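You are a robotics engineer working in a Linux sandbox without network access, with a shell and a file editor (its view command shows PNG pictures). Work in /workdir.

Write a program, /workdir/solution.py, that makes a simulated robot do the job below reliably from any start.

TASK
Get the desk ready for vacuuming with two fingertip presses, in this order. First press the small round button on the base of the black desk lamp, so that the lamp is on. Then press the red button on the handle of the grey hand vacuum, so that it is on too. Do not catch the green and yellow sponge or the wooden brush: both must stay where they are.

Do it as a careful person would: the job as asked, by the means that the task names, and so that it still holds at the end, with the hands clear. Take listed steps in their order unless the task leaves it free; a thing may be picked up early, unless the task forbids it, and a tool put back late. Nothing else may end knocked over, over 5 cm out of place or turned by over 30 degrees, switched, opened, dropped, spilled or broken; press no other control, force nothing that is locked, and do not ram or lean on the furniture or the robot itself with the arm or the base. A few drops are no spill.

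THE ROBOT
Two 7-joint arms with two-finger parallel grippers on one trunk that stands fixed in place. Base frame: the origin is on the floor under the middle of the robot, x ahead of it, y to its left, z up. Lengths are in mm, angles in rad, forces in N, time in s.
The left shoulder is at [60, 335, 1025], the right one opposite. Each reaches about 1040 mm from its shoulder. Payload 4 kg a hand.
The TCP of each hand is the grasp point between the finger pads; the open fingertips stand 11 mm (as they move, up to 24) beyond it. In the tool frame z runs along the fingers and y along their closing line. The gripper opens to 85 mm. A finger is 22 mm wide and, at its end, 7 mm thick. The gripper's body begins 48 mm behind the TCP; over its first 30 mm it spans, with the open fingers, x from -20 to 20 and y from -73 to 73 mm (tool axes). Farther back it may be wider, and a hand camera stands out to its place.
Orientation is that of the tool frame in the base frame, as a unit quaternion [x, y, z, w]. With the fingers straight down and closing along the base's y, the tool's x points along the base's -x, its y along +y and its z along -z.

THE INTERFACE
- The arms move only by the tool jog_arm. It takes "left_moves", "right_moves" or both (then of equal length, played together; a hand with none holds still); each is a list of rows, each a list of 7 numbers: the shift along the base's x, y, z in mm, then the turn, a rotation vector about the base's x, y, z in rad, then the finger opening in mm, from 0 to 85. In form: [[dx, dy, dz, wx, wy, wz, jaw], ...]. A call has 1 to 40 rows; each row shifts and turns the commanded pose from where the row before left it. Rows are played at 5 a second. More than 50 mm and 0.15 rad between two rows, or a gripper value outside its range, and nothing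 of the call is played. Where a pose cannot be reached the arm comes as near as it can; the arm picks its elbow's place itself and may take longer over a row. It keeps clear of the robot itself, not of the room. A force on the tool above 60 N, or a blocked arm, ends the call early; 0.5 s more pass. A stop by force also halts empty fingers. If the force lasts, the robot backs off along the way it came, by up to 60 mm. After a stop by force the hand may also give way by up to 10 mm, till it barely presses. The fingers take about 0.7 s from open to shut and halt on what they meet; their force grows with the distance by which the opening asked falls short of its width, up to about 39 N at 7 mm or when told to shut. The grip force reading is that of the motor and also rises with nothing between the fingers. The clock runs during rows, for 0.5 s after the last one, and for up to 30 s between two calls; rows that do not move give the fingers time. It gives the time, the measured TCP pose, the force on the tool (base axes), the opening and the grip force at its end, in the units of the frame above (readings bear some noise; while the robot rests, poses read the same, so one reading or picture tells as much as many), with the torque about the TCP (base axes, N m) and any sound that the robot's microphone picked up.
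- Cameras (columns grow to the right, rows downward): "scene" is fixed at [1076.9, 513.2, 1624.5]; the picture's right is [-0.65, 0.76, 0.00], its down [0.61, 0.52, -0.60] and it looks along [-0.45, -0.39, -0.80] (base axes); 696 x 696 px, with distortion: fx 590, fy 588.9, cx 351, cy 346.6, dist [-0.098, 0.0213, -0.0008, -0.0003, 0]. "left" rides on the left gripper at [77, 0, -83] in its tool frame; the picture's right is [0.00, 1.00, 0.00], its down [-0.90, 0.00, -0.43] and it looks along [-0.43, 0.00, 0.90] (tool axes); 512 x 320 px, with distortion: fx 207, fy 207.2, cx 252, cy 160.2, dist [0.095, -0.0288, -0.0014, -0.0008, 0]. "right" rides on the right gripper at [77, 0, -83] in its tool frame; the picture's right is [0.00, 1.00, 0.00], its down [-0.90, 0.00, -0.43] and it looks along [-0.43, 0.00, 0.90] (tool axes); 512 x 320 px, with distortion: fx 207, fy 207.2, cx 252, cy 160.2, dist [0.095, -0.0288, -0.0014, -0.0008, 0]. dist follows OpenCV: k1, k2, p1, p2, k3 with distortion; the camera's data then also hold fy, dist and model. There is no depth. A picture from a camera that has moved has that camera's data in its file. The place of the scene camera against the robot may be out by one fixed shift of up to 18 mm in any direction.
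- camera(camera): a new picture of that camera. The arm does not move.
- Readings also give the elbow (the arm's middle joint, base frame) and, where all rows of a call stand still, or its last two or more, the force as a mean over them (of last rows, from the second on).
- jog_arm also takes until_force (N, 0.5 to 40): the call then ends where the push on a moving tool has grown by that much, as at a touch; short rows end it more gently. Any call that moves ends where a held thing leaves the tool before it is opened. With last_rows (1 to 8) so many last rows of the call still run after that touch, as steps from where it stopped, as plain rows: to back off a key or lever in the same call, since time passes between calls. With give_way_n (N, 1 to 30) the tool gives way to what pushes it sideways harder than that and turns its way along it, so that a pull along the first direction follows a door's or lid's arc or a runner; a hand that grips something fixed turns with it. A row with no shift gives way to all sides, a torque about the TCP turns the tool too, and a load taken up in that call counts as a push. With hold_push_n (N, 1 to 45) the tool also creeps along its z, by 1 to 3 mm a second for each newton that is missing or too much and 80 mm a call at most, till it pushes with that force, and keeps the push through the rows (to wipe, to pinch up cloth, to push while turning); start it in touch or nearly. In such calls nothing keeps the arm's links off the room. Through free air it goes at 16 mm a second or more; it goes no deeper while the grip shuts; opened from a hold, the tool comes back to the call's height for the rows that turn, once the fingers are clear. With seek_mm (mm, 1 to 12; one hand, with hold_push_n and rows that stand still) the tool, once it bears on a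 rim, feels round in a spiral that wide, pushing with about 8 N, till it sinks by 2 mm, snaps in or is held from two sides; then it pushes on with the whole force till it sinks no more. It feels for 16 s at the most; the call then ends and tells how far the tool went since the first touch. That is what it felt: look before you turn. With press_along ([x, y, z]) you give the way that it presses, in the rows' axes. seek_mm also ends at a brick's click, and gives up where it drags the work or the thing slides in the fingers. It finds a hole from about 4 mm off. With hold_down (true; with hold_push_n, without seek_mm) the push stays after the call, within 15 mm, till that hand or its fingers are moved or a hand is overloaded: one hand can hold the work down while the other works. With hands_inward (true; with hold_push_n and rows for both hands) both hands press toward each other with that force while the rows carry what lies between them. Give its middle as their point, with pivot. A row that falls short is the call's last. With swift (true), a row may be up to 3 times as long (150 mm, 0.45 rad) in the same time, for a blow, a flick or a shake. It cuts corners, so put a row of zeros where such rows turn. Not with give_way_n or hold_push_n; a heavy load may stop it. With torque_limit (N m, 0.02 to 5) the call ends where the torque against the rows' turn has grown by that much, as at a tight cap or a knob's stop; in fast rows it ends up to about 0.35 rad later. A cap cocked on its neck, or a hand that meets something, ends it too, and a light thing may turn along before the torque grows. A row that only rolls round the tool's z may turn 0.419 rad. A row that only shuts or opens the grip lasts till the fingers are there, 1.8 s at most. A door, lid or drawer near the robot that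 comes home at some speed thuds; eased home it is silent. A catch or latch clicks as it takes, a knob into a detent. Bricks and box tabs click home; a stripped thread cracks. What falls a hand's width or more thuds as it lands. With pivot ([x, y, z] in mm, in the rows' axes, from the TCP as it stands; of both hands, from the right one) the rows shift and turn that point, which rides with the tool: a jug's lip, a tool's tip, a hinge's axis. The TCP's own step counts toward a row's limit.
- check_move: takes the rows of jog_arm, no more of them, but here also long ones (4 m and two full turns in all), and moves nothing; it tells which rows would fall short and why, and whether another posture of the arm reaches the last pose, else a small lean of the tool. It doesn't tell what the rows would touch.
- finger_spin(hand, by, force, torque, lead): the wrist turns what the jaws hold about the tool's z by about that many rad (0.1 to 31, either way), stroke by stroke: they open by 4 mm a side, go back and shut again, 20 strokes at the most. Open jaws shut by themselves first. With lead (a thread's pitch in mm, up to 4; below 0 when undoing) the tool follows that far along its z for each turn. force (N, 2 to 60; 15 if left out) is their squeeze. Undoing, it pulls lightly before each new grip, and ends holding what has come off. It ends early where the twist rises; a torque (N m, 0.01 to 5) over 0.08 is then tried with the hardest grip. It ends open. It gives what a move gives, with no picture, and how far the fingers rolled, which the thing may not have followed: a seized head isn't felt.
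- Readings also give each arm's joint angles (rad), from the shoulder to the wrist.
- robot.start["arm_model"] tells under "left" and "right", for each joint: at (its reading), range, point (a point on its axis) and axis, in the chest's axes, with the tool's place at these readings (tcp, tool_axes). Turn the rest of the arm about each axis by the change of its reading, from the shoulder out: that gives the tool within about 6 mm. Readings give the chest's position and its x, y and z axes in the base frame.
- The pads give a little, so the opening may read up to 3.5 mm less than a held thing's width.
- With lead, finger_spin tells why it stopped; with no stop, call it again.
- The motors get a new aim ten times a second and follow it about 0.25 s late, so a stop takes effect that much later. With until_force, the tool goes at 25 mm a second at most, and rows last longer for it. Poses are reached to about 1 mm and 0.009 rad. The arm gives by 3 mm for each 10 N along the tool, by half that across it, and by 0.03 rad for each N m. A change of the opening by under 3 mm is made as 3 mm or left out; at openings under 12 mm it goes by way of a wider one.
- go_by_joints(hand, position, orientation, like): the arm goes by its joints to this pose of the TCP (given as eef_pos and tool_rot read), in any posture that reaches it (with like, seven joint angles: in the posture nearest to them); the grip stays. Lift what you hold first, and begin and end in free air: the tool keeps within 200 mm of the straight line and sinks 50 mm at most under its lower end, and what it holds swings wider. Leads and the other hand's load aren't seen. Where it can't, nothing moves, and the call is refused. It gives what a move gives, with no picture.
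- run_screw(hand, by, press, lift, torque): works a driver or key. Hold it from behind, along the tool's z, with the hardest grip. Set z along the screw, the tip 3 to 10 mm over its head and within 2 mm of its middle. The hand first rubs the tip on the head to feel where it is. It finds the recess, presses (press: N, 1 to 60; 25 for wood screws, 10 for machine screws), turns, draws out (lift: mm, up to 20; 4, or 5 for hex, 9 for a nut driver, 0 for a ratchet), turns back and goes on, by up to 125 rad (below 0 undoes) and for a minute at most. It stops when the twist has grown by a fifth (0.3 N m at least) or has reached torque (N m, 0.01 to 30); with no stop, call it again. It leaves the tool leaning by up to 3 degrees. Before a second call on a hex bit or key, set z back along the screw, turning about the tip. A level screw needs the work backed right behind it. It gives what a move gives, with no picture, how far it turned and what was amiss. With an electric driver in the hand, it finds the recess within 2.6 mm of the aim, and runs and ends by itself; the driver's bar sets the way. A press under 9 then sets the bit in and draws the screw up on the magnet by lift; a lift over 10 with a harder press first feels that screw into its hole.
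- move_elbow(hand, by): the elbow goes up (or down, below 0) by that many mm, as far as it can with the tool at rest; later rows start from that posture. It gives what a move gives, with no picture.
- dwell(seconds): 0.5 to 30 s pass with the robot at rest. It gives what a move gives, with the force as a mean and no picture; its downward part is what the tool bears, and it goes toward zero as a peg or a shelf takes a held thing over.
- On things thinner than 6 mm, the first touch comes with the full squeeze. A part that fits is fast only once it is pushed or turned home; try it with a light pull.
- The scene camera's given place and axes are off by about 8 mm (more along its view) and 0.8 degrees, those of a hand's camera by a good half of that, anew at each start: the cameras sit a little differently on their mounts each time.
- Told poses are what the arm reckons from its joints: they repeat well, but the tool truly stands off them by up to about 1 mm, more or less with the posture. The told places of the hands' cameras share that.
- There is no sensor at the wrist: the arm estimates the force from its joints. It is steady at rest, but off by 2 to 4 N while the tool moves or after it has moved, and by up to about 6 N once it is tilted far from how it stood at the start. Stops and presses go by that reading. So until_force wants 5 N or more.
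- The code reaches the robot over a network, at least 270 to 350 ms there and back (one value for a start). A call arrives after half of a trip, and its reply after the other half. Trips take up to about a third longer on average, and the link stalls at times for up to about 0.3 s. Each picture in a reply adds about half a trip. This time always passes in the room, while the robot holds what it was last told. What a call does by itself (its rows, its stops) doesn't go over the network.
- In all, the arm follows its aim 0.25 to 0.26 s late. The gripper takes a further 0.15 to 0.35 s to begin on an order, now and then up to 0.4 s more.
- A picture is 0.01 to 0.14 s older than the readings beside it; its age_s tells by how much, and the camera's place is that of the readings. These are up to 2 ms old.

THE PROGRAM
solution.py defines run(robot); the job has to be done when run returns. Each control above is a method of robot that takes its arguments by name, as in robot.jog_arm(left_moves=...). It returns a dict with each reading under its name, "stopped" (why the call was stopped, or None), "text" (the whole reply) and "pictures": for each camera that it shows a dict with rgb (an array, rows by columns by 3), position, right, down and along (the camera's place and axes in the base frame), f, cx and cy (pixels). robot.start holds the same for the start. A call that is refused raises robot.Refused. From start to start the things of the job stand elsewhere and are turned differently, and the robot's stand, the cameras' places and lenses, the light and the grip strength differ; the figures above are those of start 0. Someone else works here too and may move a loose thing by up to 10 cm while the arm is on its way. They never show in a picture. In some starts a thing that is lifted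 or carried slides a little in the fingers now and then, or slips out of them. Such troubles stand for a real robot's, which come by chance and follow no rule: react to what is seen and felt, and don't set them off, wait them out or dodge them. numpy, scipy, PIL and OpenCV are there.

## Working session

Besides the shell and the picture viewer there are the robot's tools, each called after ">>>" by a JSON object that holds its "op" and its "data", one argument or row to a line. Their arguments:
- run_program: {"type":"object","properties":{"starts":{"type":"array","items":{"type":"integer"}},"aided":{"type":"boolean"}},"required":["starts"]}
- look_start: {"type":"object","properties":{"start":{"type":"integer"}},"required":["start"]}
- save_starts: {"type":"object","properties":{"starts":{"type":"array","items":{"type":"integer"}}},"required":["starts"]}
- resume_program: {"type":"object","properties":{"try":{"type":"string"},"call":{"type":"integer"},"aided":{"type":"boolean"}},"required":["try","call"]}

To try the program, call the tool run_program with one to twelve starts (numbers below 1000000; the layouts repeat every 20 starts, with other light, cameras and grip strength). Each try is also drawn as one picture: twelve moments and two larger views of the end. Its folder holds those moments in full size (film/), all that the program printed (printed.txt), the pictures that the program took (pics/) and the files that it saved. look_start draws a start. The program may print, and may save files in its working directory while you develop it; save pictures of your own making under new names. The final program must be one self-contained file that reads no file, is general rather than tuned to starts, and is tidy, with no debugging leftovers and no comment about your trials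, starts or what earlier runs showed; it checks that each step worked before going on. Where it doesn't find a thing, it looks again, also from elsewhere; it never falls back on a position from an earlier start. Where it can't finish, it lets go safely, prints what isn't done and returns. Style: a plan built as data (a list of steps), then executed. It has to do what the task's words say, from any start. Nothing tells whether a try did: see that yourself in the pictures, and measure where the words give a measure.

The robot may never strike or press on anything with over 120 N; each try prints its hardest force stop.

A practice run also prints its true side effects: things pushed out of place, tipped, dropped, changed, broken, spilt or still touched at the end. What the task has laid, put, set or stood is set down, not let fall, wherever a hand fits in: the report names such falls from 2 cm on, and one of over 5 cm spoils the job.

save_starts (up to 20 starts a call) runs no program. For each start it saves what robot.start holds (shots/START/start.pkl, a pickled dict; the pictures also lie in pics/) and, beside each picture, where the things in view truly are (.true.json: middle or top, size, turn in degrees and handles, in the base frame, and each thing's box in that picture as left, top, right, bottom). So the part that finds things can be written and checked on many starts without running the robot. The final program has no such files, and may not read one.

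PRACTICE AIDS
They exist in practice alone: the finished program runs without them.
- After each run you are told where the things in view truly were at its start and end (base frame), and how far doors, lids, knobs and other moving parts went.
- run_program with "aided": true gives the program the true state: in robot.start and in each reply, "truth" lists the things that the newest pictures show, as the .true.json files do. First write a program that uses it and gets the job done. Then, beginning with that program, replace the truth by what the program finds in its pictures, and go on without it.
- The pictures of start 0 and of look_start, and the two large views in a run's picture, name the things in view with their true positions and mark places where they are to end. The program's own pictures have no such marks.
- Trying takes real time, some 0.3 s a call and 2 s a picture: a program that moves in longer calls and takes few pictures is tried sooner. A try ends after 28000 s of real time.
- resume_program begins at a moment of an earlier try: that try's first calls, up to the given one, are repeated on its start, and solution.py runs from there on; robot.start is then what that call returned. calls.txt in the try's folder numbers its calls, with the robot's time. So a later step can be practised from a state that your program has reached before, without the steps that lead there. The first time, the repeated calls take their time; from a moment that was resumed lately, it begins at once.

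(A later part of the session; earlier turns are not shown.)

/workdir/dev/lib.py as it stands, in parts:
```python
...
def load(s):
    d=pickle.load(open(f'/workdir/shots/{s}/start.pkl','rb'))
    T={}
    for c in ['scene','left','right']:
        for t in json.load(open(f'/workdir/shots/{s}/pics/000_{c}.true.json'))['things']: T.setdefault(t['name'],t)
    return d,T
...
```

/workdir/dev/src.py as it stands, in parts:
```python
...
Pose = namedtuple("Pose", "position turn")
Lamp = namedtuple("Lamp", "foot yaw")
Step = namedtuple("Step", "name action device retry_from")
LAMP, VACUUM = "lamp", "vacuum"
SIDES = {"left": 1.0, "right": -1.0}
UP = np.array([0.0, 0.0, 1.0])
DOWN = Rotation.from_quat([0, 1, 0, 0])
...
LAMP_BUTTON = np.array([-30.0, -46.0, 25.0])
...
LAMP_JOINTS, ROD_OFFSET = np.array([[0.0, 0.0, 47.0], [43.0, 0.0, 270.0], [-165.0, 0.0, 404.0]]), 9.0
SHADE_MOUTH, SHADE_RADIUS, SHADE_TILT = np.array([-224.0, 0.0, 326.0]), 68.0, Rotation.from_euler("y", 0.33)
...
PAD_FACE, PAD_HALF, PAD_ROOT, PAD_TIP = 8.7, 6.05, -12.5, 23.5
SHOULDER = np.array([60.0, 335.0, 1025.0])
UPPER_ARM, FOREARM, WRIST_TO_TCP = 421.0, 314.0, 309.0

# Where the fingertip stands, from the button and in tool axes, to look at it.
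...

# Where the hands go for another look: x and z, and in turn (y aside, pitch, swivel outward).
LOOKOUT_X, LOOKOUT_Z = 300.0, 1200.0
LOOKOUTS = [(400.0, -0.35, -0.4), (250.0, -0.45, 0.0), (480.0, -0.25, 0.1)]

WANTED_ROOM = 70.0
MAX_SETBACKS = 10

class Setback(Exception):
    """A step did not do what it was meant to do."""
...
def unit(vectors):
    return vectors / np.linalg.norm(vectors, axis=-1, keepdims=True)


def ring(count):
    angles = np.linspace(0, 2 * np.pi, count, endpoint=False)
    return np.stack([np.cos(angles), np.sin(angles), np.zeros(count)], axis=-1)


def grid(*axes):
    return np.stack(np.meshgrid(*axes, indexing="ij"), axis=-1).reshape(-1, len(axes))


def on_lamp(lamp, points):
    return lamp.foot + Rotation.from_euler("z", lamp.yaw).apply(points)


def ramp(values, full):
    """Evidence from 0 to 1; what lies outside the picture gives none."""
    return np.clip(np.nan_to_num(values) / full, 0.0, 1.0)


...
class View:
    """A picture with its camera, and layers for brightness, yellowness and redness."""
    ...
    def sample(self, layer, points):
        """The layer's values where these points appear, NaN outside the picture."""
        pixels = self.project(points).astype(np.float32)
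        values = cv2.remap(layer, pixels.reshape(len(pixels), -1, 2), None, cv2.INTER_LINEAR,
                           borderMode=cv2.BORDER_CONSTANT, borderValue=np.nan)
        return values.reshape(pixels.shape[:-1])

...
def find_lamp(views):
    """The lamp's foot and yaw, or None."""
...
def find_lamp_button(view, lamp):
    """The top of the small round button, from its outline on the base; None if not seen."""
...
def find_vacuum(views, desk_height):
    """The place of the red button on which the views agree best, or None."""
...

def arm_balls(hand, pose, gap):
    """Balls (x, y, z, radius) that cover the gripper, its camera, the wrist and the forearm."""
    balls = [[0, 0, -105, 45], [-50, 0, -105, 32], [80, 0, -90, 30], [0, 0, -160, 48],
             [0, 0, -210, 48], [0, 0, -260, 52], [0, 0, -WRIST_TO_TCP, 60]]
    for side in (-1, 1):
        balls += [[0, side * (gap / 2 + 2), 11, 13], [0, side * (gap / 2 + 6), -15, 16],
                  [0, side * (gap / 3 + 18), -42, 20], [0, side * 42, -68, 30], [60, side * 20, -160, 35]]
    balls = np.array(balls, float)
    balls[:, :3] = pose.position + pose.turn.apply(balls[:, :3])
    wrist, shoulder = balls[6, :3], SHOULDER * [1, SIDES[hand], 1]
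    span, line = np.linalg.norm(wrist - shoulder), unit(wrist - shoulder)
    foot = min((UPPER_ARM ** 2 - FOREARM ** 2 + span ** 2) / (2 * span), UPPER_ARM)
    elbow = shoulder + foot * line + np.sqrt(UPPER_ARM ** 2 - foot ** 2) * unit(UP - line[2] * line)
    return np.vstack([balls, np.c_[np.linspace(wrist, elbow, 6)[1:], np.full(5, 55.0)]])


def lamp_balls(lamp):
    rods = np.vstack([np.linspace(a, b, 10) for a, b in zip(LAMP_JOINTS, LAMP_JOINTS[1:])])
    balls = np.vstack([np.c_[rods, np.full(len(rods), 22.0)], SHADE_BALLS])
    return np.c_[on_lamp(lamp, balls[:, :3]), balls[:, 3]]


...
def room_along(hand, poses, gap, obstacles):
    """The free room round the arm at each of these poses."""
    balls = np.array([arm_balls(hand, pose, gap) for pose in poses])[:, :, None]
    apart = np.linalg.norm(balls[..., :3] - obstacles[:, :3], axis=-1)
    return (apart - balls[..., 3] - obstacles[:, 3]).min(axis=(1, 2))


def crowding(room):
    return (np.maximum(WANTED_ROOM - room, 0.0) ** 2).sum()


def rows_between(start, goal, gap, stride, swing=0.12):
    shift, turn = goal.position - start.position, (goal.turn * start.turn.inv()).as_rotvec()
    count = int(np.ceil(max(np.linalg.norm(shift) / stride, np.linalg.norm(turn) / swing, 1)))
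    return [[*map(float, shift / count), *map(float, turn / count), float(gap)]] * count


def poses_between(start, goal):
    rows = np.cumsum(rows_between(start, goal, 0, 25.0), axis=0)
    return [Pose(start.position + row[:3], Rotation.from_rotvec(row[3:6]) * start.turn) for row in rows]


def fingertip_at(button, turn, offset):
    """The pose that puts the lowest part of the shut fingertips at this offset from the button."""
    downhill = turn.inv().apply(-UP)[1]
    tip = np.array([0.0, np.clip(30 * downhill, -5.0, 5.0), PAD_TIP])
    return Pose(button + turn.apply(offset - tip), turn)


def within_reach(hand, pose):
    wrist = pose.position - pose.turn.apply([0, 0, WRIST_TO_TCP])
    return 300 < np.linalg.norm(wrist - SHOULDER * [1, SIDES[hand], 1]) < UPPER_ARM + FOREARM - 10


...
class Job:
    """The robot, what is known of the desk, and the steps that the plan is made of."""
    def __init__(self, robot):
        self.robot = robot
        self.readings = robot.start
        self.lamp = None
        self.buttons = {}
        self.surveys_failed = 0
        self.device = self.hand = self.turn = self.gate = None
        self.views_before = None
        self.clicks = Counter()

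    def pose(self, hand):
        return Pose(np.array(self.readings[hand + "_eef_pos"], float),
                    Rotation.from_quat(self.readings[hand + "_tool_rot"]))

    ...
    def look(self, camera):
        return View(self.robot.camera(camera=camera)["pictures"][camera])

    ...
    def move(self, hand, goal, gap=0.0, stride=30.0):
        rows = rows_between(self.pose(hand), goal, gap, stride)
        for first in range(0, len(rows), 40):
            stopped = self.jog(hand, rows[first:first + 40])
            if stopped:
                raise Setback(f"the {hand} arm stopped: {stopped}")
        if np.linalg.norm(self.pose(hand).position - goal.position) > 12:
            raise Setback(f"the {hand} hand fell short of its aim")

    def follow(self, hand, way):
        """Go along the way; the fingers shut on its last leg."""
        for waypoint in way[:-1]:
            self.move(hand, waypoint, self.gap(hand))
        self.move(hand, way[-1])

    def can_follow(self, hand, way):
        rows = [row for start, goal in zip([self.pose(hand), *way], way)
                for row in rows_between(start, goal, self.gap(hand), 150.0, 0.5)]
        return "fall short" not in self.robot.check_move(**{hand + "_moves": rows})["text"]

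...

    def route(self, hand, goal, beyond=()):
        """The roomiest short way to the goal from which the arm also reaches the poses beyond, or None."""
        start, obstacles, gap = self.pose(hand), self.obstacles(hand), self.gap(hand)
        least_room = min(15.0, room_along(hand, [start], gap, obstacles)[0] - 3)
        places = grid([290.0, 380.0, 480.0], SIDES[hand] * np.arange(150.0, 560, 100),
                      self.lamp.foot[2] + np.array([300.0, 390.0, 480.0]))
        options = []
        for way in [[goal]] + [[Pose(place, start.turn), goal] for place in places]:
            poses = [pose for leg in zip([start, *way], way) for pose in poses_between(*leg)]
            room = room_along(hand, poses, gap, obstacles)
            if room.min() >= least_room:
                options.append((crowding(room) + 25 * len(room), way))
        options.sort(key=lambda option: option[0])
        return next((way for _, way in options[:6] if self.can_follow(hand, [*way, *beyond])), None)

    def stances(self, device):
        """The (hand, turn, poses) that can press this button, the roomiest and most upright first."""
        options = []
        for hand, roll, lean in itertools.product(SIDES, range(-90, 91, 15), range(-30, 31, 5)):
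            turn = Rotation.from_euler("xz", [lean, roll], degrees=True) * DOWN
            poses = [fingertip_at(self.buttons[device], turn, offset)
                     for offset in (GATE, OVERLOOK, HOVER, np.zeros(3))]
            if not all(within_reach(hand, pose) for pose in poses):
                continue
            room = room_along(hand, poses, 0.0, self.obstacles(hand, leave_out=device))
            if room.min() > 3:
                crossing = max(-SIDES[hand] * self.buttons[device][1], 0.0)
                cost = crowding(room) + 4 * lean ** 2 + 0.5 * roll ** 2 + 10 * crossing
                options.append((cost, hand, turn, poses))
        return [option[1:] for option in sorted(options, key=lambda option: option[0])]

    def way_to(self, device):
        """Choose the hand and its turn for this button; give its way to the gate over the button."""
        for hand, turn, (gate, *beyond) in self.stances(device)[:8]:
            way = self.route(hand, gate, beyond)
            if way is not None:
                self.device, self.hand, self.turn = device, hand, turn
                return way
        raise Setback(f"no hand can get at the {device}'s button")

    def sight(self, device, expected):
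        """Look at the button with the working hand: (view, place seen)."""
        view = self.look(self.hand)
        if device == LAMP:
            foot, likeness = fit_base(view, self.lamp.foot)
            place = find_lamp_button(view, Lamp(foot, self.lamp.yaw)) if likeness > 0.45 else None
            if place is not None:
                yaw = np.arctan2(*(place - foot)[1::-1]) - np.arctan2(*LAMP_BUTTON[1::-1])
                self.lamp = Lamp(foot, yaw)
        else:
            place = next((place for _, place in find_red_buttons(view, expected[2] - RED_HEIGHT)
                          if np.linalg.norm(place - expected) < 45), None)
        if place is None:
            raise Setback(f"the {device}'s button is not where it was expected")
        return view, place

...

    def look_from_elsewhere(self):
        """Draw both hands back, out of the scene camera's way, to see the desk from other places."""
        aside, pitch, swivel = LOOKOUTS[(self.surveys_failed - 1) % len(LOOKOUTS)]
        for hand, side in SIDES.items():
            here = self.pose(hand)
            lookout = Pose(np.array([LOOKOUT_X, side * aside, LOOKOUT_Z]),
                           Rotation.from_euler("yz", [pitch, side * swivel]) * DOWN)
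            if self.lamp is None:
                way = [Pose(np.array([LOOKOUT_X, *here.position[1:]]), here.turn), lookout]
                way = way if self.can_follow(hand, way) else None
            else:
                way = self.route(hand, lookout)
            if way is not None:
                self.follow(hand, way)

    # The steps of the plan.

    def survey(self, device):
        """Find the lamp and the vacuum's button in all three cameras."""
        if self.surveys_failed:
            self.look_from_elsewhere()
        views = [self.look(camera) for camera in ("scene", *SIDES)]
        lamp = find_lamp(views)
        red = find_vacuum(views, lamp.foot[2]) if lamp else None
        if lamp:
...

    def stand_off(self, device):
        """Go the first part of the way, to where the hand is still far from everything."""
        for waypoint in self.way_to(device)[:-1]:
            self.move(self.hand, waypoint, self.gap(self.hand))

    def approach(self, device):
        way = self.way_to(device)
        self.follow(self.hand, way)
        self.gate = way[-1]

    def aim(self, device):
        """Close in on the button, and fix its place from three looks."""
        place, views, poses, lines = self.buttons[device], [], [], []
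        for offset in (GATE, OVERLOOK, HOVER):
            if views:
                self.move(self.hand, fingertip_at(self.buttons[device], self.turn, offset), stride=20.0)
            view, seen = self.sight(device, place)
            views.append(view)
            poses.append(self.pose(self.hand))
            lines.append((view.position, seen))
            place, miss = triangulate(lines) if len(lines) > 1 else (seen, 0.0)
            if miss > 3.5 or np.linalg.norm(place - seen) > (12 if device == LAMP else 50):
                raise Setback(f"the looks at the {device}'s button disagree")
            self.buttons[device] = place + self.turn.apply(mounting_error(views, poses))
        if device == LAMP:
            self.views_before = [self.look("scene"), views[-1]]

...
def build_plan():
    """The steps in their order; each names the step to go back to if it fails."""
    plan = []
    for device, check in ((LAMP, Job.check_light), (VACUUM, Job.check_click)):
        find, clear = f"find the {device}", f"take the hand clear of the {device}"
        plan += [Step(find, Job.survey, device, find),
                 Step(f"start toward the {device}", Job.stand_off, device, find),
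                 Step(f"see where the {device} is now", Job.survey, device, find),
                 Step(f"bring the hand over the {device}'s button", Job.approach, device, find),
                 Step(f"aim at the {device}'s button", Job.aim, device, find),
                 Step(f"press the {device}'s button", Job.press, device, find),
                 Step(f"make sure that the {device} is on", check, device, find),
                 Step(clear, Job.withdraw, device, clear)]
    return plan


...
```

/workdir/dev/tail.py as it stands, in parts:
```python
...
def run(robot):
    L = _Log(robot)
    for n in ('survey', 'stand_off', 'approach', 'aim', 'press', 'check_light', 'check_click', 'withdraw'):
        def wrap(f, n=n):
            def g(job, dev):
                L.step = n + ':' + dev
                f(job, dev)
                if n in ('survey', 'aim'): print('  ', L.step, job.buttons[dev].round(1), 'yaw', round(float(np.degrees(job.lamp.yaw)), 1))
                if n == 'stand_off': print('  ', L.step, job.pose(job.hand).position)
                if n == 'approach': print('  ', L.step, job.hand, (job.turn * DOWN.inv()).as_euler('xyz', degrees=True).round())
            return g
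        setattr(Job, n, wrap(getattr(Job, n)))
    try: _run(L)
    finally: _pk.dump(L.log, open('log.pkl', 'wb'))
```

```bash
cd /workdir/dev; ls -la /tmp/cache*.pkl; tail -5 ../solution.py; grep -n "def find_lamp" -A18 src.py | head -50; cat > t_yaw2.py <<'EOF'
from lib import *
import src as S, itertools, time
from scipy.spatial.transform import Rotation
np.set_printoptions(suppress=True,linewidth=220)
def arm_likeness(view, foot, turns):
    def profile(points, tangents, offsets):
        points, tangents = foot + points @ turns, tangents @ turns
        across = S.unit(np.cross(tangents, points - view.position))
        return [view.sample(view.light, points + offset * across) for offset in offsets]
    score = 0.0
    for (start, end), side in itertools.product(zip(S.LAMP_JOINTS, S.LAMP_JOINTS[1:]), (-1, 1)):
        rod = np.linspace(start, end, 24)[2:-3] + [0, side * S.ROD_OFFSET, 0]
        one, middle, other = profile(rod, (end - start)[None], (-7.0, 0.0, 7.0))
        score += 0.5 * S.ramp(np.minimum(one, other) - middle, 0.5).mean(axis=1)
    spokes = S.SHADE_TILT.apply(S.ring(40))
    one, other = profile(S.SHADE_MOUTH + S.SHADE_RADIUS * spokes, np.cross(S.SHADE_TILT.apply(S.UP), spokes), (-4.0, 4.0))
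    return score + S.ramp(np.abs(one - other), 0.5).mean(axis=1)
C=pickle.load(open(f'/tmp/cache{sys.argv[1]}.pkl','rb')); yaws=np.radians(np.arange(-180.,180,2)); out=[]
for name,b,P,F in C:
    R=[]
    for p,(foot,l) in zip(P,F):
        v=S.View(p)
        R.append(np.array([[[arm_likeness(v,foot+q*S.unit(foot-v.position),(Rotation.from_rotvec([tx,ty,0])*Rotation.from_euler('z',yaws)).inv().as_matrix()) for q in(-24,-12,0,12,24)] for tx in(-.025,0,.025)] for ty in(-.025,0,.025)],'f4'))
    out.append((name,b,F,R))
pickle.dump(out,open(f'/tmp/yaw{sys.argv[1]}.pkl','wb'))
EOF
export OMP_NUM_THREADS=1; time (python3 t_yaw2.py 0 & python3 t_yaw2.py 1; wait)
python3 - <<'EOF'
import pickle,numpy as np
np.set_printoptions(suppress=True,linewidth=220)
C=pickle.load(open('/tmp/yaw0.pkl','rb'))+pickle.load(open('/tmp/yaw1.pkl','rb')); yaws=np.arange(-180,180,2)
for thr in(.6,.55):
 for tilt in(0,1):
  for sm in (1,3,5):
   for pw in (1,2):
    Y=[];E=[]
    for name,b,F,R in C:
        bf,bl=max(F,key=lambda f:f[1]); K=[k for k,(f,l) in enumerate(F) if l>thr and np.linalg.norm(f-bf)<70]
        sc=sum((R[k].max(axis=(0,1,2)) if tilt else R[k][1,1].max(0))**pw for k in K)
        sc=np.convolve(np.pad(sc,sm//2,mode='wrap'),np.ones(sm)/sm,'valid'); Y.append(yaws[sc.argmax()]); E.append(np.linalg.norm(np.mean([F[k][0] for k in K],0)-b))
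    print(thr,tilt,sm,pw,np.std(Y).round(1),np.sort(np.abs(Y))[-8:],np.sort(E)[-4:].round())
EOF
```

```text
-rw-r--r-- 1 agent agent 112152554 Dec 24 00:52 /tmp/cache0.pkl
-rw-r--r-- 1 agent agent 112152680 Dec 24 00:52 /tmp/cache1.pkl
                if n == 'approach': print('  ', L.step, job.hand, (job.turn * DOWN.inv()).as_euler('xyz', degrees=True).round())
            return g
        setattr(Job, n, wrap(getattr(Job, n)))
    try: _run(L)
    finally: _pk.dump(L.log, open('log.pkl', 'wb'))
194:def find_lamp(views):
195-    """The lamp's foot and yaw, or None."""
196-    fits = [(view, *find_base(view)) for view in views]
197-    _, best_foot, best_likeness = max(fits, key=lambda fit: fit[2])
198-    fits = [(view, foot) for view, foot, likeness in fits
199-            if likeness > max(0.6, best_likeness - 0.25) and np.linalg.norm(foot - best_foot) < 70]
200-    if not fits:
201-        return None
202-    yaws = np.radians(np.arange(-180.0, 180.0))
203-    scores = sum(np.max([arm_likeness(view, foot + slide * unit(foot - view.position), yaws)
204-                         for slide in np.arange(-18.0, 19.0, 6.0)], axis=0) for view, foot in fits)
205-    scores = np.convolve(np.pad(scores, 2, mode="wrap"), np.ones(5) / 5, mode="valid")
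206-    if scores.max() < 0.6:
207-        return None
208-    return Lamp(np.mean([foot for _, foot in fits], axis=0), yaws[np.argmax(scores)])
209-
210-
211:def find_lamp_button(view, lamp):
212-    """The top of the small round button, from its outline on the base; None if not seen."""
213-    swings = np.radians(np.arange(-16, 16.1, 0.5))
214-    places = np.array([on_lamp(Lamp(lamp.foot, lamp.yaw + swing), LAMP_BUTTON * [scale, scale, 1])
215-                       for swing in swings for scale in np.linspace(0.92, 1.08, 17)])
216-    outward = ring(32)
217-    facing = outward[outward @ unit(view.position - places.mean(axis=0)) > 0]
218-    normals = np.concatenate([outward, facing])
219-    outline = places[:, None] + LAMP_BUTTON_RADIUS * normals
220-    outline[:, len(outward):] -= LAMP_BUTTON_HEIGHT * UP
221-    step = view.sample(view.light, outline + normals) - view.sample(view.light, outline - normals)
222-    scores = np.sqrt(ramp(np.abs(step), 0.2)).mean(axis=1)
223-    if scores.max() < 1.4 * np.median(scores) or not scores.any():
224-        return None
225-    return places[np.argmax(scores)]
226-
227-
228-def find_red_buttons(view, desk_height):
229-    """Red spots of the button's size at its height, as (likeness, place), the best first."""
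0.6 0 1 1 2.5 [ 4  4  4  6  6 10 10 12] [25. 26. 27. 29.]
0.6 0 1 2 2.6 [ 4  4  4  4  8 12 12 12] [25. 26. 27. 29.]
0.6 0 3 1 2.6 [ 4  4  6  6  6  8 12 12] [25. 26. 27. 29.]
0.6 0 3 2 2.8 [ 4  6  6  6  8 10 12 12] [25. 26. 27. 29.]
0.6 0 5 1 2.9 [ 4  6  6  6  6  6 12 16] [25. 26. 27. 29.]
0.6 0 5 2 2.7 [ 4  6  6  6  6  8 10 14] [25. 26. 27. 29.]
0.6 1 1 1 2.6 [ 2  4  4  4  8 12 12 12] [25. 26. 27. 29.]
0.6 1 1 2 2.5 [ 2  4  4  4  8 12 12 12] [25. 26. 27. 29.]
0.6 1 3 1 2.3 [ 2  2  4  6  8 10 10 12] [25. 26. 27. 29.]
0.6 1 3 2 2.3 [ 2  4  6  6  8 10 10 10] [25. 26. 27. 29.]
0.6 1 5 1 2.7 [ 2  4  4  6  8 12 12 14] [25. 26. 27. 29.]
0.6 1 5 2 2.4 [ 2  4  4  6  8 10 10 12] [25. 26. 27. 29.]
0.55 0 1 1 2.5 [ 4  4  4  6  6 10 10 12] [21. 22. 27. 29.]
0.55 0 1 2 2.6 [ 4  4  4  4  8 12 12 12] [21. 22. 27. 29.]
0.55 0 3 1 2.6 [ 4  4  6  6  6  8 12 12] [21. 22. 27. 29.]
0.55 0 3 2 2.8 [ 4  6  6  6  8 10 12 12] [21. 22. 27. 29.]
0.55 0 5 1 2.9 [ 4  6  6  6  6  6 12 16] [21. 22. 27. 29.]
0.55 0 5 2 2.7 [ 4  6  6  6  6  8 10 14] [21. 22. 27. 29.]
0.55 1 1 1 2.6 [ 4  4  4  4  8 12 12 12] [21. 22. 27. 29.]
0.55 1 1 2 2.5 [ 2  4  4  4  8 12 12 12] [21. 22. 27. 29.]
0.55 1 3 1 2.3 [ 2  2  4  6  8 10 10 12] [21. 22. 27. 29.]
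0.55 1 3 2 2.3 [ 2  4  6  6  8 10 10 10] [21. 22. 27. 29.]
0.55 1 5 1 2.7 [ 2  4  4  6  8 12 12 14] [21. 22. 27. 29.]
0.55 1 5 2 2.4 [ 2  4  4  6  8 10 10 12] [21. 22. 27. 29.]
real	1m0.952s
user	1m37.188s
sys	0m0.809s
```

```bash
cd /workdir/dev; python3 - <<'EOF'
import pickle,numpy as np,sys
np.set_printoptions(suppress=True,linewidth=220)
C=pickle.load(open('/tmp/yaw0.pkl','rb'))+pickle.load(open('/tmp/yaw1.pkl','rb')); yaws=np.arange(-180,180,2)
for name,b,F,R in C:
    bf,bl=max(F,key=lambda f:f[1]); K=[k for k,(f,l) in enumerate(F) if l>.55 and np.linalg.norm(f-bf)<70]
    sc=sum(R[k].max(axis=(0,1,2)) for k in K); sc=np.convolve(np.pad(sc,1,mode='wrap'),np.ones(3)/3,'valid')
    if abs(yaws[sc.argmax()])>=4:
        print(name,yaws[sc.argmax()])
        for k in K: print('    ',k,(R[k].max(axis=(0,1,2))[80:101]*10).round().astype(int))
src=open('t_yaw2.py').read().split("C=pickle")[0]; exec(src)
C=pickle.load(open('/tmp/cache0.pkl','rb'))+pickle.load(open('/tmp/cache1.pkl','rb'))
name,b,P,F=[c for c in C if c[0]=='run106.0'][0]; v=S.View(P[0]); foot=F[0][0]; yaws=np.radians(np.arange(-20.,21,2))
for tx in np.arange(-.07,.02,.01):
    print(round(tx,2),(10*np.max([arm_likeness(v,foot+q*S.unit(foot-v.position),(Rotation.from_rotvec([tx,ty,0])*Rotation.from_euler('z',yaws)).inv().as_matrix()) for q in range(-24,25,6) for ty in np.arange(-.04,.041,.01)],0)).round().astype(int))
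EOF
```

```text
shot8 -8
     0 [19 20 21 21 21 23 24 23 22 23 21 20 20 19 16 14 13 13 13 13 12]
     1 [6 5 5 5 4 3 3 4 4 4 3 3 3 3 3 2 2 2 2 2 2]
     2 [6 6 6 6 7 7 7 7 7 7 7 8 8 8 7 7 7 7 6 6 6]
shot34 6
     0 [ 7  7  7  7  6  6  7  9 10 11 11 11 13 12 11 11 12 12 11 11 12]
     1 [3 3 3 3 3 3 3 3 3 3 2 3 3 2 2 3 2 2 2 2 2]
     2 [3 4 4 5 5 5 5 5 5 5 5 5 5 5 5 4 5 5 5 5 5]
shot56 4
     0 [10 10 10 11 12 12 13 13 11 13 13 15 15 14 12 13 13 13 12 12 11]
     1 [ 6  7  8  9  9  9 10  9  9  9  9  9  9  9  9  9  9  8  8  7  6]
     2 [10 10 10 10 12 12 13 13 12 12 12 12 13 13 13 13 11  9  8  7  6]
run106.0 -10
     0 [12 12 13 13 15 15 14 13 13 14 13 12 10  8  7  6  6  7  6  6  6]
     1 [4 4 4 3 3 2 2 2 3 2 3 2 2 3 2 2 2 2 2 2 2]
     2 [ 6  7  9 10 10 10 11 11 10 10 10 12 10  9  9  8  8  9  9  9  8]
run106.2 -12
     0 [11 11 12 13 14 14 13 12 13 14 13 11 10  7  7  6  6  6  6  6  7]
     1 [4 4 4 3 3 2 2 2 2 2 3 2 2 2 2 2 2 2 2 1 2]
run106.1 -10
     0 [12 12 13 13 15 15 14 13 13 14 13 12 10  8  7  7  7  7  6  6  7]
     1 [4 4 4 3 3 2 2 2 2 2 3 2 2 2 2 2 2 2 2 2 2]
     2 [0 0 0 0 0 0 0 0 0 0 0 0 0 0 0 0 0 0 0 0 0]
-0.07 [12 11 11 11 11 11 12 12 13 14 12 12 13 13 12 11  8  8  8  8  8]
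-0.06 [12 12 12 11 12 12 12 13 13 13 12 13 13 13 11 10  8  8  8  8  7]
-0.05 [12 12 11 11 11 12 13 14 14 12 13 14 13 11 10 10  9  7  7  7  7]
-0.04 [12 12 12 12 13 13 14 14 14 13 15 14 12 12 10  9  8  7  7  7  6]
-0.03 [12 12 12 12 13 14 15 13 12 14 14 13 13 13 10  9  7  7  6  6  6]
-0.02 [12 12 12 13 14 15 14 13 15 15 13 12 13 11 10  9  7  7  7  6  6]
-0.01 [12 11 12 13 15 16 14 14 15 15 13 13 11 10 10  9  8  7  6  7  7]
0.0 [12 12 12 14 15 15 13 13 14 14 13 12 10  9  9  9  8  7  6  6  7]
0.01 [11 12 13 14 14 13 14 14 14 13 12  9  9  8  8  8  8  8  7  7  7]
```

```bash
cd /workdir; python3 - <<'EOF'
s=open('dev/src.py').read()
def rep(a,b):
    global s
    assert s.count(a)==1,(s.count(a),a)
    s=s.replace(a,b)
rep('''    _, best_foot, best_likeness = max(fits, key=lambda fit: fit[2])
    fits = [(view, foot) for view, foot, likeness in fits
            if likeness > max(0.6, best_likeness - 0.25) and np.linalg.norm(foot - best_foot) < 70]
''','''    _, best_foot, _ = max(fits, key=lambda fit: fit[2])
    fits = [(view, foot) for view, foot, likeness in fits
            if likeness > 0.55 and np.linalg.norm(foot - best_foot) < 70]
''')
rep('''def find_lamp_button(view, lamp):
    """The top of the small round button, from its outline on the base; None if not seen."""
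    swings = np.radians(np.arange(-16, 16.1, 0.5))
''','''def find_lamp_button(view, lamp, yaw_doubt):
    """The top of the small round button, from its outline on the base; None if not seen."""
    swings = np.arange(-yaw_doubt, yaw_doubt, 0.009)
''')
rep('''def arm_balls(hand, pose, gap):''','''def wrist_and_elbow(hand, pose):
    """Where the wrist is at this pose, and the elbow at its highest."""
    wrist, shoulder = pose.position - pose.turn.apply([0, 0, WRIST_TO_TCP]), SHOULDER * [1, SIDES[hand], 1]
    span, line = np.linalg.norm(wrist - shoulder), unit(wrist - shoulder)
    foot = min((UPPER_ARM ** 2 - FOREARM ** 2 + span ** 2) / (2 * span), UPPER_ARM)
    return wrist, shoulder + foot * line + np.sqrt(UPPER_ARM ** 2 - foot ** 2) * unit(UP - line[2] * line)


def overwinding(hand, pose):
    """How far past its upper end the last joint would have to turn, with the elbow at its highest."""
    wrist, elbow = wrist_and_elbow(hand, pose)
    x, y, _ = pose.turn.inv().apply(elbow - wrist)
    return max(SIDES[hand] * np.arctan2(y, -x) % (2 * np.pi) - WRIST_END, 0.0)


def arm_balls(hand, pose, gap):''')
rep('''    wrist, shoulder = balls[6, :3], SHOULDER * [1, SIDES[hand], 1]
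    span, line = np.linalg.norm(wrist - shoulder), unit(wrist - shoulder)
    foot = min((UPPER_ARM ** 2 - FOREARM ** 2 + span ** 2) / (2 * span), UPPER_ARM)
    elbow = shoulder + foot * line + np.sqrt(UPPER_ARM ** 2 - foot ** 2) * unit(UP - line[2] * line)
    return np.vstack([balls, np.c_[np.linspace(wrist, elbow, 6)[1:], np.full(5, 55.0)]])
''','''    forearm = np.linspace(*wrist_and_elbow(hand, pose), 6)
    return np.vstack([balls, np.c_[forearm, np.full(6, 60.0)]])
''')
rep('''[0, 0, -210, 48], [0, 0, -260, 52], [0, 0, -WRIST_TO_TCP, 60]]''','''[0, 0, -210, 48], [0, 0, -260, 52]]''')
rep('''    wrist = pose.position - pose.turn.apply([0, 0, WRIST_TO_TCP])
    return 300 <''','''    wrist, _ = wrist_and_elbow(hand, pose)
    return 300 <''')
rep('''UPPER_ARM, FOREARM, WRIST_TO_TCP = 421.0, 314.0, 309.0
''','''
# The arm. Its last joint is kept in the upper half of its range: at that end the elbow gives way
# outward, at the other it would swing in over the desk.
SHOULDER = np.array([60.0, 335.0, 1025.0])
UPPER_ARM, FOREARM, WRIST_TO_TCP = 421.0, 314.0, 309.0
WRIST_LEAST, WRIST_WANTED, WRIST_END = 1.0, 2.6, 3.05
''')
rep('''23.5
SHOULDER = np.array([60.0, 335.0, 1025.0])
''','''23.5
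''')
rep('''# Where the hands go for another look: x and z, and in turn (y aside, pitch, swivel outward).
LOOKOUT_X, LOOKOUT_Z = 300.0, 1200.0
LOOKOUTS = [(400.0, -0.35, -0.4), (250.0, -0.45, 0.0), (480.0, -0.25, 0.1)]

WANTED_ROOM = 70.0
''','''# Where the left hand goes for another look, the right one opposite: (x, y, z, pitch).
LOOKOUTS = [(300.0, 270.0, 1200.0, -0.45), (330.0, 400.0, 1130.0, -0.3), (290.0, 180.0, 1100.0, -0.6)]

SURVEY_ERROR = 35.0
WANTED_ROOM = 70.0
''')
rep('''        self.surveys_failed = 0
        self.device =''','''        self.lookouts = itertools.cycle(LOOKOUTS)
        self.stuck = False
        self.device =''')
a=s.index('    def route(self'); b=s.index('    def stances(self')
s=s[:a]+'''    def unwinding(self, hand):
        """The turns that roll the tool, in thirds, till the last joint is where it is wanted."""
        turn, joint = self.pose(hand).turn, self.readings[hand + "_joint angles"][6]
        rolls = np.linspace(0, SIDES[hand] * (WRIST_WANTED - joint), 4 if joint < WRIST_LEAST else 1)
        return [turn * Rotation.from_euler("z", roll) for roll in rolls]

    def route(self, hand, goal, beyond=()):
        """The roomiest short way to the goal from which the arm also reaches the poses beyond, or None."""
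        start, obstacles, gap = self.pose(hand), self.obstacles(hand), self.gap(hand)
        least_room = min(15.0, room_along(hand, [start], gap, obstacles)[0] - 3)
        places = grid([290.0, 380.0, 480.0], SIDES[hand] * np.arange(150.0, 560, 100),
                      self.lamp.foot[2] + np.array([300.0, 390.0, 480.0]))
        options = []
        for place in [start.position, *places]:
            way = [Pose(place, turn) for turn in self.unwinding(hand)] + [goal]
            poses = [pose for leg in zip([start, *way], way) for pose in poses_between(*leg)]
            room = room_along(hand, poses, gap, obstacles)
            if room.min() >= least_room:
                options.append((crowding(room) + 25 * len(room), way))
        options.sort(key=lambda option: option[0])
        return next((way for _, way in options[:6] if self.can_follow(hand, [*way, *beyond])), None)

'''+s[b:]
rep('''                cost = crowding(room) + 4 * lean ** 2 + 0.5 * roll ** 2 + 10 * crossing
                options.append((cost, hand, turn, poses))
''','''                strain = 4 * lean ** 2 + 0.5 * roll ** 2 + (150 * overwinding(hand, poses[-1])) ** 2
                options.append((crowding(room) + 10 * crossing + strain, hand, turn, poses))
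''')
rep('''        raise Setback(f"no hand can get at''','''        self.stuck = True
        raise Setback(f"no hand can get at''')
rep('''    def sight(self, device, expected):''','''    def survey(self, tolerance):
        """Look with all three cameras, and tell what was seen. The lamp keeps its known place
        unless it appears farther off than the tolerance."""
        views = [self.look(camera) for camera in ("scene", *SIDES)]
        lamp = find_lamp(views)
        if lamp and (self.lamp is None or np.linalg.norm(lamp_balls(lamp) - lamp_balls(self.lamp),
                                                         axis=1).mean() > tolerance):
            self.lamp, self.buttons[LAMP] = lamp, on_lamp(lamp, LAMP_BUTTON)
        red = find_vacuum(views, self.lamp.foot[2]) if self.lamp else None
        if red is not None:
            self.buttons[VACUUM] = red
        return {LAMP: lamp is not None, VACUUM: red is not None}

    def sight(self, device, expected, first):''')
rep('''            place = find_lamp_button(view, Lamp(foot, self.lamp.yaw)) if likeness > 0.45 else None
''','''            yaw_doubt = 0.5 if first else 0.2
            place = find_lamp_button(view, Lamp(foot, self.lamp.yaw), yaw_doubt) if likeness > 0.45 else None
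''')
rep("self.sight(device, place)","self.sight(device, place, first=not views)")
a=s.index('    def look_from_elsewhere'); b=s.index('    def stand_off(self')
s=s[:a]+'''    def look_from_elsewhere(self):
        """Draw both hands back, out of the scene camera's way, to see the desk from other places."""
        x, y, z, pitch = next(self.lookouts)
        for hand, side in SIDES.items():
            lookout = Pose(np.array([x, side * y, z]), Rotation.from_euler("y", pitch) * DOWN)
            if self.lamp is None:
                back = np.array([x, *self.pose(hand).position[1:]])
                way = [Pose(back, turn) for turn in self.unwinding(hand)] + [lookout]
                way = way if self.can_follow(hand, way) else None
            else:
                way = self.route(hand, lookout)
            if way is not None:
                self.follow(hand, way)

    # The steps of the plan.

    def find(self, device):
        if self.stuck:
            self.look_from_elsewhere()
        self.stuck = not self.survey(0.0 if device == LAMP else SURVEY_ERROR)[device]
        if self.stuck:
            raise Setback(f"no camera shows the {device}")

'''+s[b:]
rep('''    def approach(self, device):
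        way = self.way_to(device)
''','''    def approach(self, device):
        """See whether anything was moved meanwhile, and go on to the gate over the button."""
        self.survey(SURVEY_ERROR)
        way = self.way_to(device)
''')
rep('''        plan += [Step(find, Job.survey, device, find),''','''        plan += [Step(find, Job.find, device, find),''')
rep('''                 Step(f"see where the {device} is now", Job.survey, device, find),
''','')
rep('''        rows = rows_between(self.pose(hand), goal, gap, stride)
''','''        rows = rows_between(self.pose(hand), goal, gap, stride)
''')
open('dev/src.py','w').write(s)
t=open('dev/tail.py').read()
t=t.replace("('survey', 'stand_off',","('find', 'stand_off',").replace("if n in ('survey', 'aim')","if n in ('find', 'approach', 'aim')")
t=t.replace("print('  ', L.step, job.pose(job.hand).position)","print('  ', L.step, job.pose(job.hand).position, job.readings[job.hand + '_joint angles'][6])")
t=t.replace("as_euler('xyz', degrees=True).round())","as_euler('xyz', degrees=True).round(), job.readings[job.hand + '_joint angles'][6], job.readings[job.hand + '_elbow'])")
open('dev/tail.py','w').write(t)
EOF
cat dev/src.py dev/tail.py > solution.py; cd dev; cat > t_plan2.py <<'EOF'
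import time
from lib import *
import src as S
np.set_printoptions(suppress=True,linewidth=220)
class R:
    def check_move(s,**k):
        rows=list(k.values())[0]; assert len(rows)<=40
        return {'text':'every row is in reach'}
rng=np.random.default_rng(int(sys.argv[1]))
for s in range(int(sys.argv[1]),60,2):
    d,T=load(s); r=R(); r.start=d; b=np.array(T['desk lamp switch']['handles'][0]); true=S.Lamp(b+[30,46,-25],0.); vb=np.array(T['hand vacuum power button']['handles'][0])
    out=[]
    for k in range(3):
        j=S.Job(r); t=time.time()
        j.lamp=true if k==0 else S.Lamp(true.foot+S.unit(rng.normal(size=3))*25,np.radians(12*(-1)**k))
        j.buttons={'lamp':S.on_lamp(j.lamp,S.LAMP_BUTTON),'vacuum':vb}
        for dev in ('lamp','vacuum') if k==0 else ('lamp',):
            try: way=j.way_to(dev)
            except S.Setback: out.append('NONE'); continue
            st=j.pose(j.hand); ob=np.vstack([S.lamp_balls(true)])
            poses=[p for leg in zip([st,*way],way) for p in S.poses_between(*leg)]
            inner=S.room_along(j.hand,[S.fingertip_at(b if dev=='lamp' else vb,j.turn,o) for o in(S.OVERLOOK,S.HOVER,np.zeros(3))],0,ob).min()
            out.append(f"{j.hand[0]}{(j.turn*S.DOWN.inv()).as_euler('xyz',degrees=True).round()[[0,2]]} n{len(way)} st{S.room_along(j.hand,[st],85,ob)[0]:.0f} way{S.room_along(j.hand,poses[:-3],85,ob).min():.0f} in{inner:.0f}")
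    print(s,*out,f'{time.time()-t:.1f}s',sep=' | ',flush=True)
EOF
export OMP_NUM_THREADS=1; python3 t_plan2.py 0 > /tmp/a.txt & python3 t_plan2.py 1 > /tmp/b.txt; wait; cat /tmp/a.txt /tmp/b.txt
```

```text
0 | r[ 30. -15.] n2 st21 way42 in17 | l[0. 0.] n2 st204 way126 in98 | r[ 30. -30.] n2 st21 way28 in17 | r[ 30. -15.] n2 st21 way39 in17 | 0.3s
2 | r[ 30. -30.] n2 st69 way63 in17 | l[0. 0.] n2 st132 way121 in98 | r[ 30. -30.] n2 st69 way23 in17 | r[ 25. -15.] n2 st69 way69 in9 | 0.4s
4 | r[ 30. -15.] n2 st167 way63 in17 | l[0. 0.] n2 st262 way118 in98 | r[ 30. -30.] n2 st167 way51 in17 | r[ 30. -15.] n2 st167 way127 in17 | 0.3s
6 | r[ 30. -15.] n2 st176 way84 in17 | l[0. 0.] n2 st157 way102 in98 | r[ 30. -30.] n2 st176 way18 in17 | r[ 30. -30.] n2 st176 way100 in17 | 0.3s
8 | r[ 30. -30.] n2 st16 way30 in17 | l[0. 0.] n2 st128 way104 in98 | r[ 30. -30.] n2 st16 way24 in17 | r[ 30. -15.] n2 st16 way28 in17 | 0.3s
10 | r[ 30. -30.] n2 st44 way55 in17 | l[0. 0.] n2 st220 way137 in98 | r[ 30. -30.] n2 st44 way25 in17 | r[ 30. -15.] n2 st44 way50 in17 | 0.4s
12 | r[ 30. -15.] n2 st113 way63 in17 | l[0. 0.] n2 st200 way99 in98 | r[ 30. -30.] n2 st113 way49 in17 | r[ 30. -30.] n2 st113 way96 in17 | 0.3s
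14 | r[ 30. -15.] n2 st106 way63 in17 | l[0. 0.] n2 st237 way118 in98 | r[ 30. -30.] n2 st106 way36 in17 | r[ 30. -30.] n2 st106 way71 in17 | 0.3s
16 | r[ 30. -30.] n2 st27 way42 in17 | l[0. 0.] n2 st177 way120 in98 | r[ 30. -30.] n2 st27 way12 in17 | r[ 25. -15.] n2 st27 way41 in9 | 0.3s
18 | r[ 30. -15.] n5 st414 way89 in17 | l[0. 0.] n2 st201 way96 in98 | r[ 30. -30.] n5 st414 way48 in17 | r[ 30. -15.] n5 st414 way128 in17 | 0.7s
20 | r[ 30. -15.] n2 st52 way67 in17 | l[0. 0.] n2 st121 way99 in98 | r[ 30. -30.] n2 st52 way37 in17 | r[ 30. -15.] n2 st52 way72 in17 | 0.3s
22 | r[ 30. -30.] n2 st-5 way15 in17 | l[0. 0.] n2 st137 way125 in98 | r[ 30. -30.] n2 st-5 way9 in17 | r[ 30. -15.] n2 st-5 way15 in17 | 0.3s
24 | r[ 30. -15.] n5 st423 way84 in17 | l[0. 0.] n2 st149 way102 in98 | r[ 30. -30.] n5 st423 way46 in17 | r[ 30. -15.] n5 st423 way101 in17 | 0.6s
26 | r[ 30. -15.] n2 st103 way84 in17 | l[0. 0.] n2 st201 way94 in98 | r[ 30. -30.] n2 st103 way16 in17 | r[ 30. -15.] n2 st103 way110 in17 | 0.3s
28 | r[ 30. -30.] n2 st81 way85 in17 | l[0. 0.] n2 st163 way122 in98 | r[ 30. -30.] n2 st81 way46 in17 | r[ 30. -15.] n2 st81 way85 in17 | 0.3s
30 | r[ 30. -30.] n2 st37 way44 in17 | l[0. 0.] n2 st197 way113 in98 | r[ 30. -30.] n2 st37 way14 in17 | r[ 30. -15.] n2 st37 way45 in17 | 0.3s
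32 | r[ 30. -15.] n5 st418 way83 in17 | l[0. 0.] n2 st229 way127 in98 | r[ 30. -30.] n5 st418 way63 in17 | r[ 30. -15.] n5 st418 way87 in17 | 0.6s
34 | r[ 30. -15.] n2 st78 way63 in17 | l[0. 0.] n2 st266 way111 in98 | r[ 30. -30.] n2 st78 way61 in17 | r[ 30. -15.] n2 st78 way93 in17 | 0.3s
36 | r[ 30. -30.] n2 st-2 way13 in17 | l[0. 0.] n2 st199 way125 in98 | r[ 25. -30.] n2 st-2 way15 in8 | r[ 30. -15.] n2 st-2 way13 in17 | 0.3s
38 | r[ 30. -15.] n2 st43 way60 in17 | l[0. 0.] n2 st196 way104 in98 | r[ 30. -30.] n2 st43 way37 in17 | r[ 30. -15.] n2 st43 way58 in17 | 0.3s
40 | r[ 30. -15.] n2 st57 way66 in17 | l[0. 0.] n2 st193 way122 in98 | r[ 30. -30.] n2 st57 way26 in17 | r[ 30. -15.] n2 st57 way75 in17 | 0.3s
42 | r[ 30. -30.] n2 st9 way27 in17 | l[0. 0.] n2 st173 way118 in98 | r[ 25. -30.] n2 st9 way24 in8 | r[ 30. -15.] n2 st9 way29 in17 | 0.4s
44 | r[ 30. -15.] n2 st124 way63 in17 | l[0. 0.] n2 st216 way118 in98 | r[ 30. -30.] n2 st124 way29 in17 | r[ 30. -30.] n2 st124 way70 in17 | 0.3s
46 | r[ 30. -15.] n2 st77 way78 in17 | l[0. 0.] n2 st186 way110 in98 | r[ 30. -30.] n2 st77 way21 in17 | r[ 30. -30.] n2 st77 way78 in17 | 0.3s
48 | r[ 30. -30.] n2 st27 way41 in17 | l[0. 0.] n2 st193 way130 in98 | r[ 30. -30.] n2 st27 way36 in17 | r[ 30. -15.] n2 st27 way38 in17 | 0.4s
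50 | r[ 30. -30.] n2 st39 way47 in17 | l[0. 0.] n2 st189 way130 in98 | r[ 30. -30.] n2 st39 way23 in17 | r[ 30. -15.] n2 st39 way46 in17 | 0.4s
52 | r[ 30. -15.] n2 st75 way63 in17 | l[0. 0.] n2 st202 way100 in98 | r[ 30. -30.] n2 st75 way57 in17 | r[ 30. -15.] n2 st75 way83 in17 | 0.4s
54 | r[ 30. -15.] n2 st97 way63 in17 | l[0. 0.] n2 st199 way99 in98 | r[ 30. -30.] n2 st97 way48 in17 | r[ 30. -30.] n2 st97 way92 in17 | 0.3s
56 | r[ 30. -30.] n2 st-9 way15 in17 | l[0. 0.] n2 st203 way148 in98 | r[ 30. -30.] n2 st-9 way3 in17 | r[ 30. -15.] n2 st-9 way15 in17 | 0.4s
58 | r[ 30. -15.] n2 st27 way49 in17 | l[0. 0.] n2 st132 way104 in98 | r[ 30. -30.] n2 st27 way25 in17 | r[ 30. -15.] n2 st27 way45 in17 | 0.3s
1 | r[ 30. -15.] n2 st7 way26 in17 | l[0. 0.] n2 st172 way118 in98 | r[ 30. -30.] n2 st7 way14 in17 | r[ 30. -15.] n2 st7 way22 in17 | 0.3s
3 | r[ 30. -30.] n2 st33 way42 in17 | l[0. 0.] n2 st197 way134 in98 | r[ 30. -30.] n2 st33 way8 in17 | r[ 30. -15.] n2 st33 way38 in17 | 0.3s
5 | r[ 30. -15.] n5 st421 way83 in17 | l[0. 0.] n2 st213 way118 in98 | r[ 30. -30.] n5 st421 way57 in17 | NONE | 1.1s
7 | r[ 30. -30.] n2 st-6 way13 in17 | l[0. 0.] n2 st180 way135 in98 | r[ 25. -30.] n2 st-6 way12 in8 | r[ 30. -15.] n2 st-6 way11 in17 | 0.4s
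9 | r[ 30. -15.] n5 st422 way83 in17 | l[0. 0.] n2 st196 way117 in98 | r[ 30. -30.] n5 st422 way62 in17 | r[ 30. -15.] n5 st422 way84 in17 | 0.7s
11 | r[ 30. -30.] n2 st63 way61 in17 | l[0. 0.] n2 st213 way116 in98 | r[ 30. -30.] n2 st63 way36 in17 | r[ 30. -15.] n2 st63 way61 in17 | 0.3s
13 | r[ 30. -30.] n2 st27 way41 in17 | l[0. 0.] n2 st192 way114 in98 | r[ 30. -30.] n2 st27 way46 in17 | r[ 30. -15.] n2 st27 way37 in17 | 0.3s
15 | r[ 30. -30.] n2 st62 way67 in17 | l[0. 0.] n2 st203 way114 in98 | r[ 30. -30.] n2 st62 way59 in17 | r[ 30. -15.] n2 st62 way67 in17 | 0.3s
17 | r[ 30. -30.] n2 st43 way54 in17 | l[0. 0.] n2 st206 way117 in98 | r[ 30. -30.] n2 st43 way23 in17 | r[ 30. -15.] n2 st43 way53 in17 | 0.5s
19 | r[ 30. -30.] n2 st64 way62 in17 | l[0. 0.] n2 st185 way136 in98 | r[ 30. -30.] n2 st64 way48 in17 | r[ 30. -15.] n2 st64 way62 in17 | 0.4s
21 | r[ 30. -15.] n2 st11 way31 in17 | l[0. 0.] n2 st156 way96 in98 | r[ 30. -30.] n2 st11 way22 in17 | r[ 30. -15.] n2 st11 way30 in17 | 0.3s
23 | r[ 30. -30.] n2 st48 way53 in17 | l[0. 0.] n2 st182 way133 in98 | r[ 30. -30.] n2 st48 way28 in17 | r[ 30. -15.] n2 st48 way48 in17 | 0.3s
25 | r[ 30. -15.] n5 st408 way86 in17 | l[0. 0.] n2 st195 way118 in98 | r[ 30. -30.] n5 st408 way40 in17 | NONE | 1.2s
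27 | r[ 30. -30.] n2 st63 way63 in17 | l[0. 0.] n2 st186 way138 in98 | r[ 30. -30.] n2 st63 way44 in17 | r[ 30. -15.] n2 st63 way60 in17 | 0.4s
29 | r[ 30. -15.] n2 st93 way63 in17 | l[0. 0.] n2 st219 way118 in98 | r[ 30. -30.] n2 st93 way40 in17 | r[ 30. -30.] n2 st93 way67 in17 | 0.3s
31 | r[ 30. -30.] n2 st73 way73 in17 | l[0. 0.] n2 st242 way125 in98 | r[ 30. -30.] n2 st73 way30 in17 | r[ 30. -15.] n2 st73 way73 in17 | 0.3s
33 | r[ 30. -30.] n2 st115 way85 in17 | l[0. 0.] n2 st173 way122 in98 | r[ 30. -30.] n2 st115 way59 in17 | r[ 30. -15.] n2 st115 way95 in17 | 0.3s
35 | r[ 30. -30.] n2 st123 way86 in17 | l[0. 0.] n2 st206 way130 in98 | r[ 30. -30.] n2 st123 way43 in17 | r[ 30. -15.] n2 st123 way99 in17 | 0.3s
37 | r[ 30. -30.] n2 st19 way39 in17 | l[0. 0.] n2 st218 way118 in98 | r[ 30. -30.] n2 st19 way25 in17 | r[ 30. -15.] n2 st19 way41 in17 | 0.3s
39 | r[ 30. -30.] n2 st80 way65 in17 | l[0. 0.] n2 st141 way102 in98 | r[ 25. -30.] n2 st80 way33 in8 | r[ 30. -15.] n2 st80 way76 in17 | 0.4s
41 | r[ 30. -15.] n2 st45 way63 in17 | l[0. 0.] n2 st114 way95 in98 | r[ 30. -30.] n2 st45 way36 in17 | r[ 30. -15.] n2 st45 way61 in17 | 0.3s
43 | r[ 30. -30.] n2 st71 way71 in17 | l[0. 0.] n2 st223 way119 in98 | r[ 30. -30.] n2 st71 way27 in17 | r[ 30. -15.] n2 st71 way78 in17 | 0.3s
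45 | r[ 30. -15.] n2 st82 way63 in17 | l[0. 0.] n2 st208 way101 in98 | r[ 30. -30.] n2 st82 way41 in17 | r[ 30. -15.] n2 st82 way82 in17 | 0.3s
47 | r[ 30. -30.] n2 st-11 way9 in17 | l[0. 0.] n2 st180 way115 in98 | r[ 25. -30.] n2 st-11 way8 in8 | r[ 30. -15.] n2 st-11 way6 in17 | 0.4s
49 | r[ 30. -15.] n2 st163 way63 in17 | l[0. 0.] n2 st264 way116 in98 | r[ 30. -30.] n2 st163 way61 in17 | r[ 30. -30.] n2 st163 way89 in17 | 0.3s
51 | r[ 30. -30.] n2 st49 way55 in17 | l[0. 0.] n2 st180 way107 in98 | r[ 30. -30.] n2 st49 way31 in17 | r[ 30. -15.] n2 st49 way61 in17 | 0.3s
53 | r[ 30. -30.] n2 st122 way86 in17 | l[0. 0.] n2 st179 way104 in98 | r[ 30. -30.] n2 st122 way58 in17 | r[ 30. -15.] n2 st122 way98 in17 | 0.3s
55 | r[ 30. -30.] n2 st36 way50 in17 | l[0. 0.] n2 st130 way106 in98 | r[ 30. -30.] n2 st36 way38 in17 | r[ 30. -15.] n2 st36 way50 in17 | 0.3s
57 | r[ 30. -30.] n2 st64 way63 in17 | l[0. 0.] n2 st172 way128 in98 | r[ 30. -30.] n2 st64 way29 in17 | r[ 30. -15.] n2 st64 way63 in17 | 0.3s
59 | r[ 30. -30.] n2 st-14 way10 in17 | l[0. 0.] n2 st141 way100 in98 | r[ 25. -30.] n2 st-14 way10 in8 | r[ 30. -15.] n2 st-14 way11 in17 | 0.3s
```

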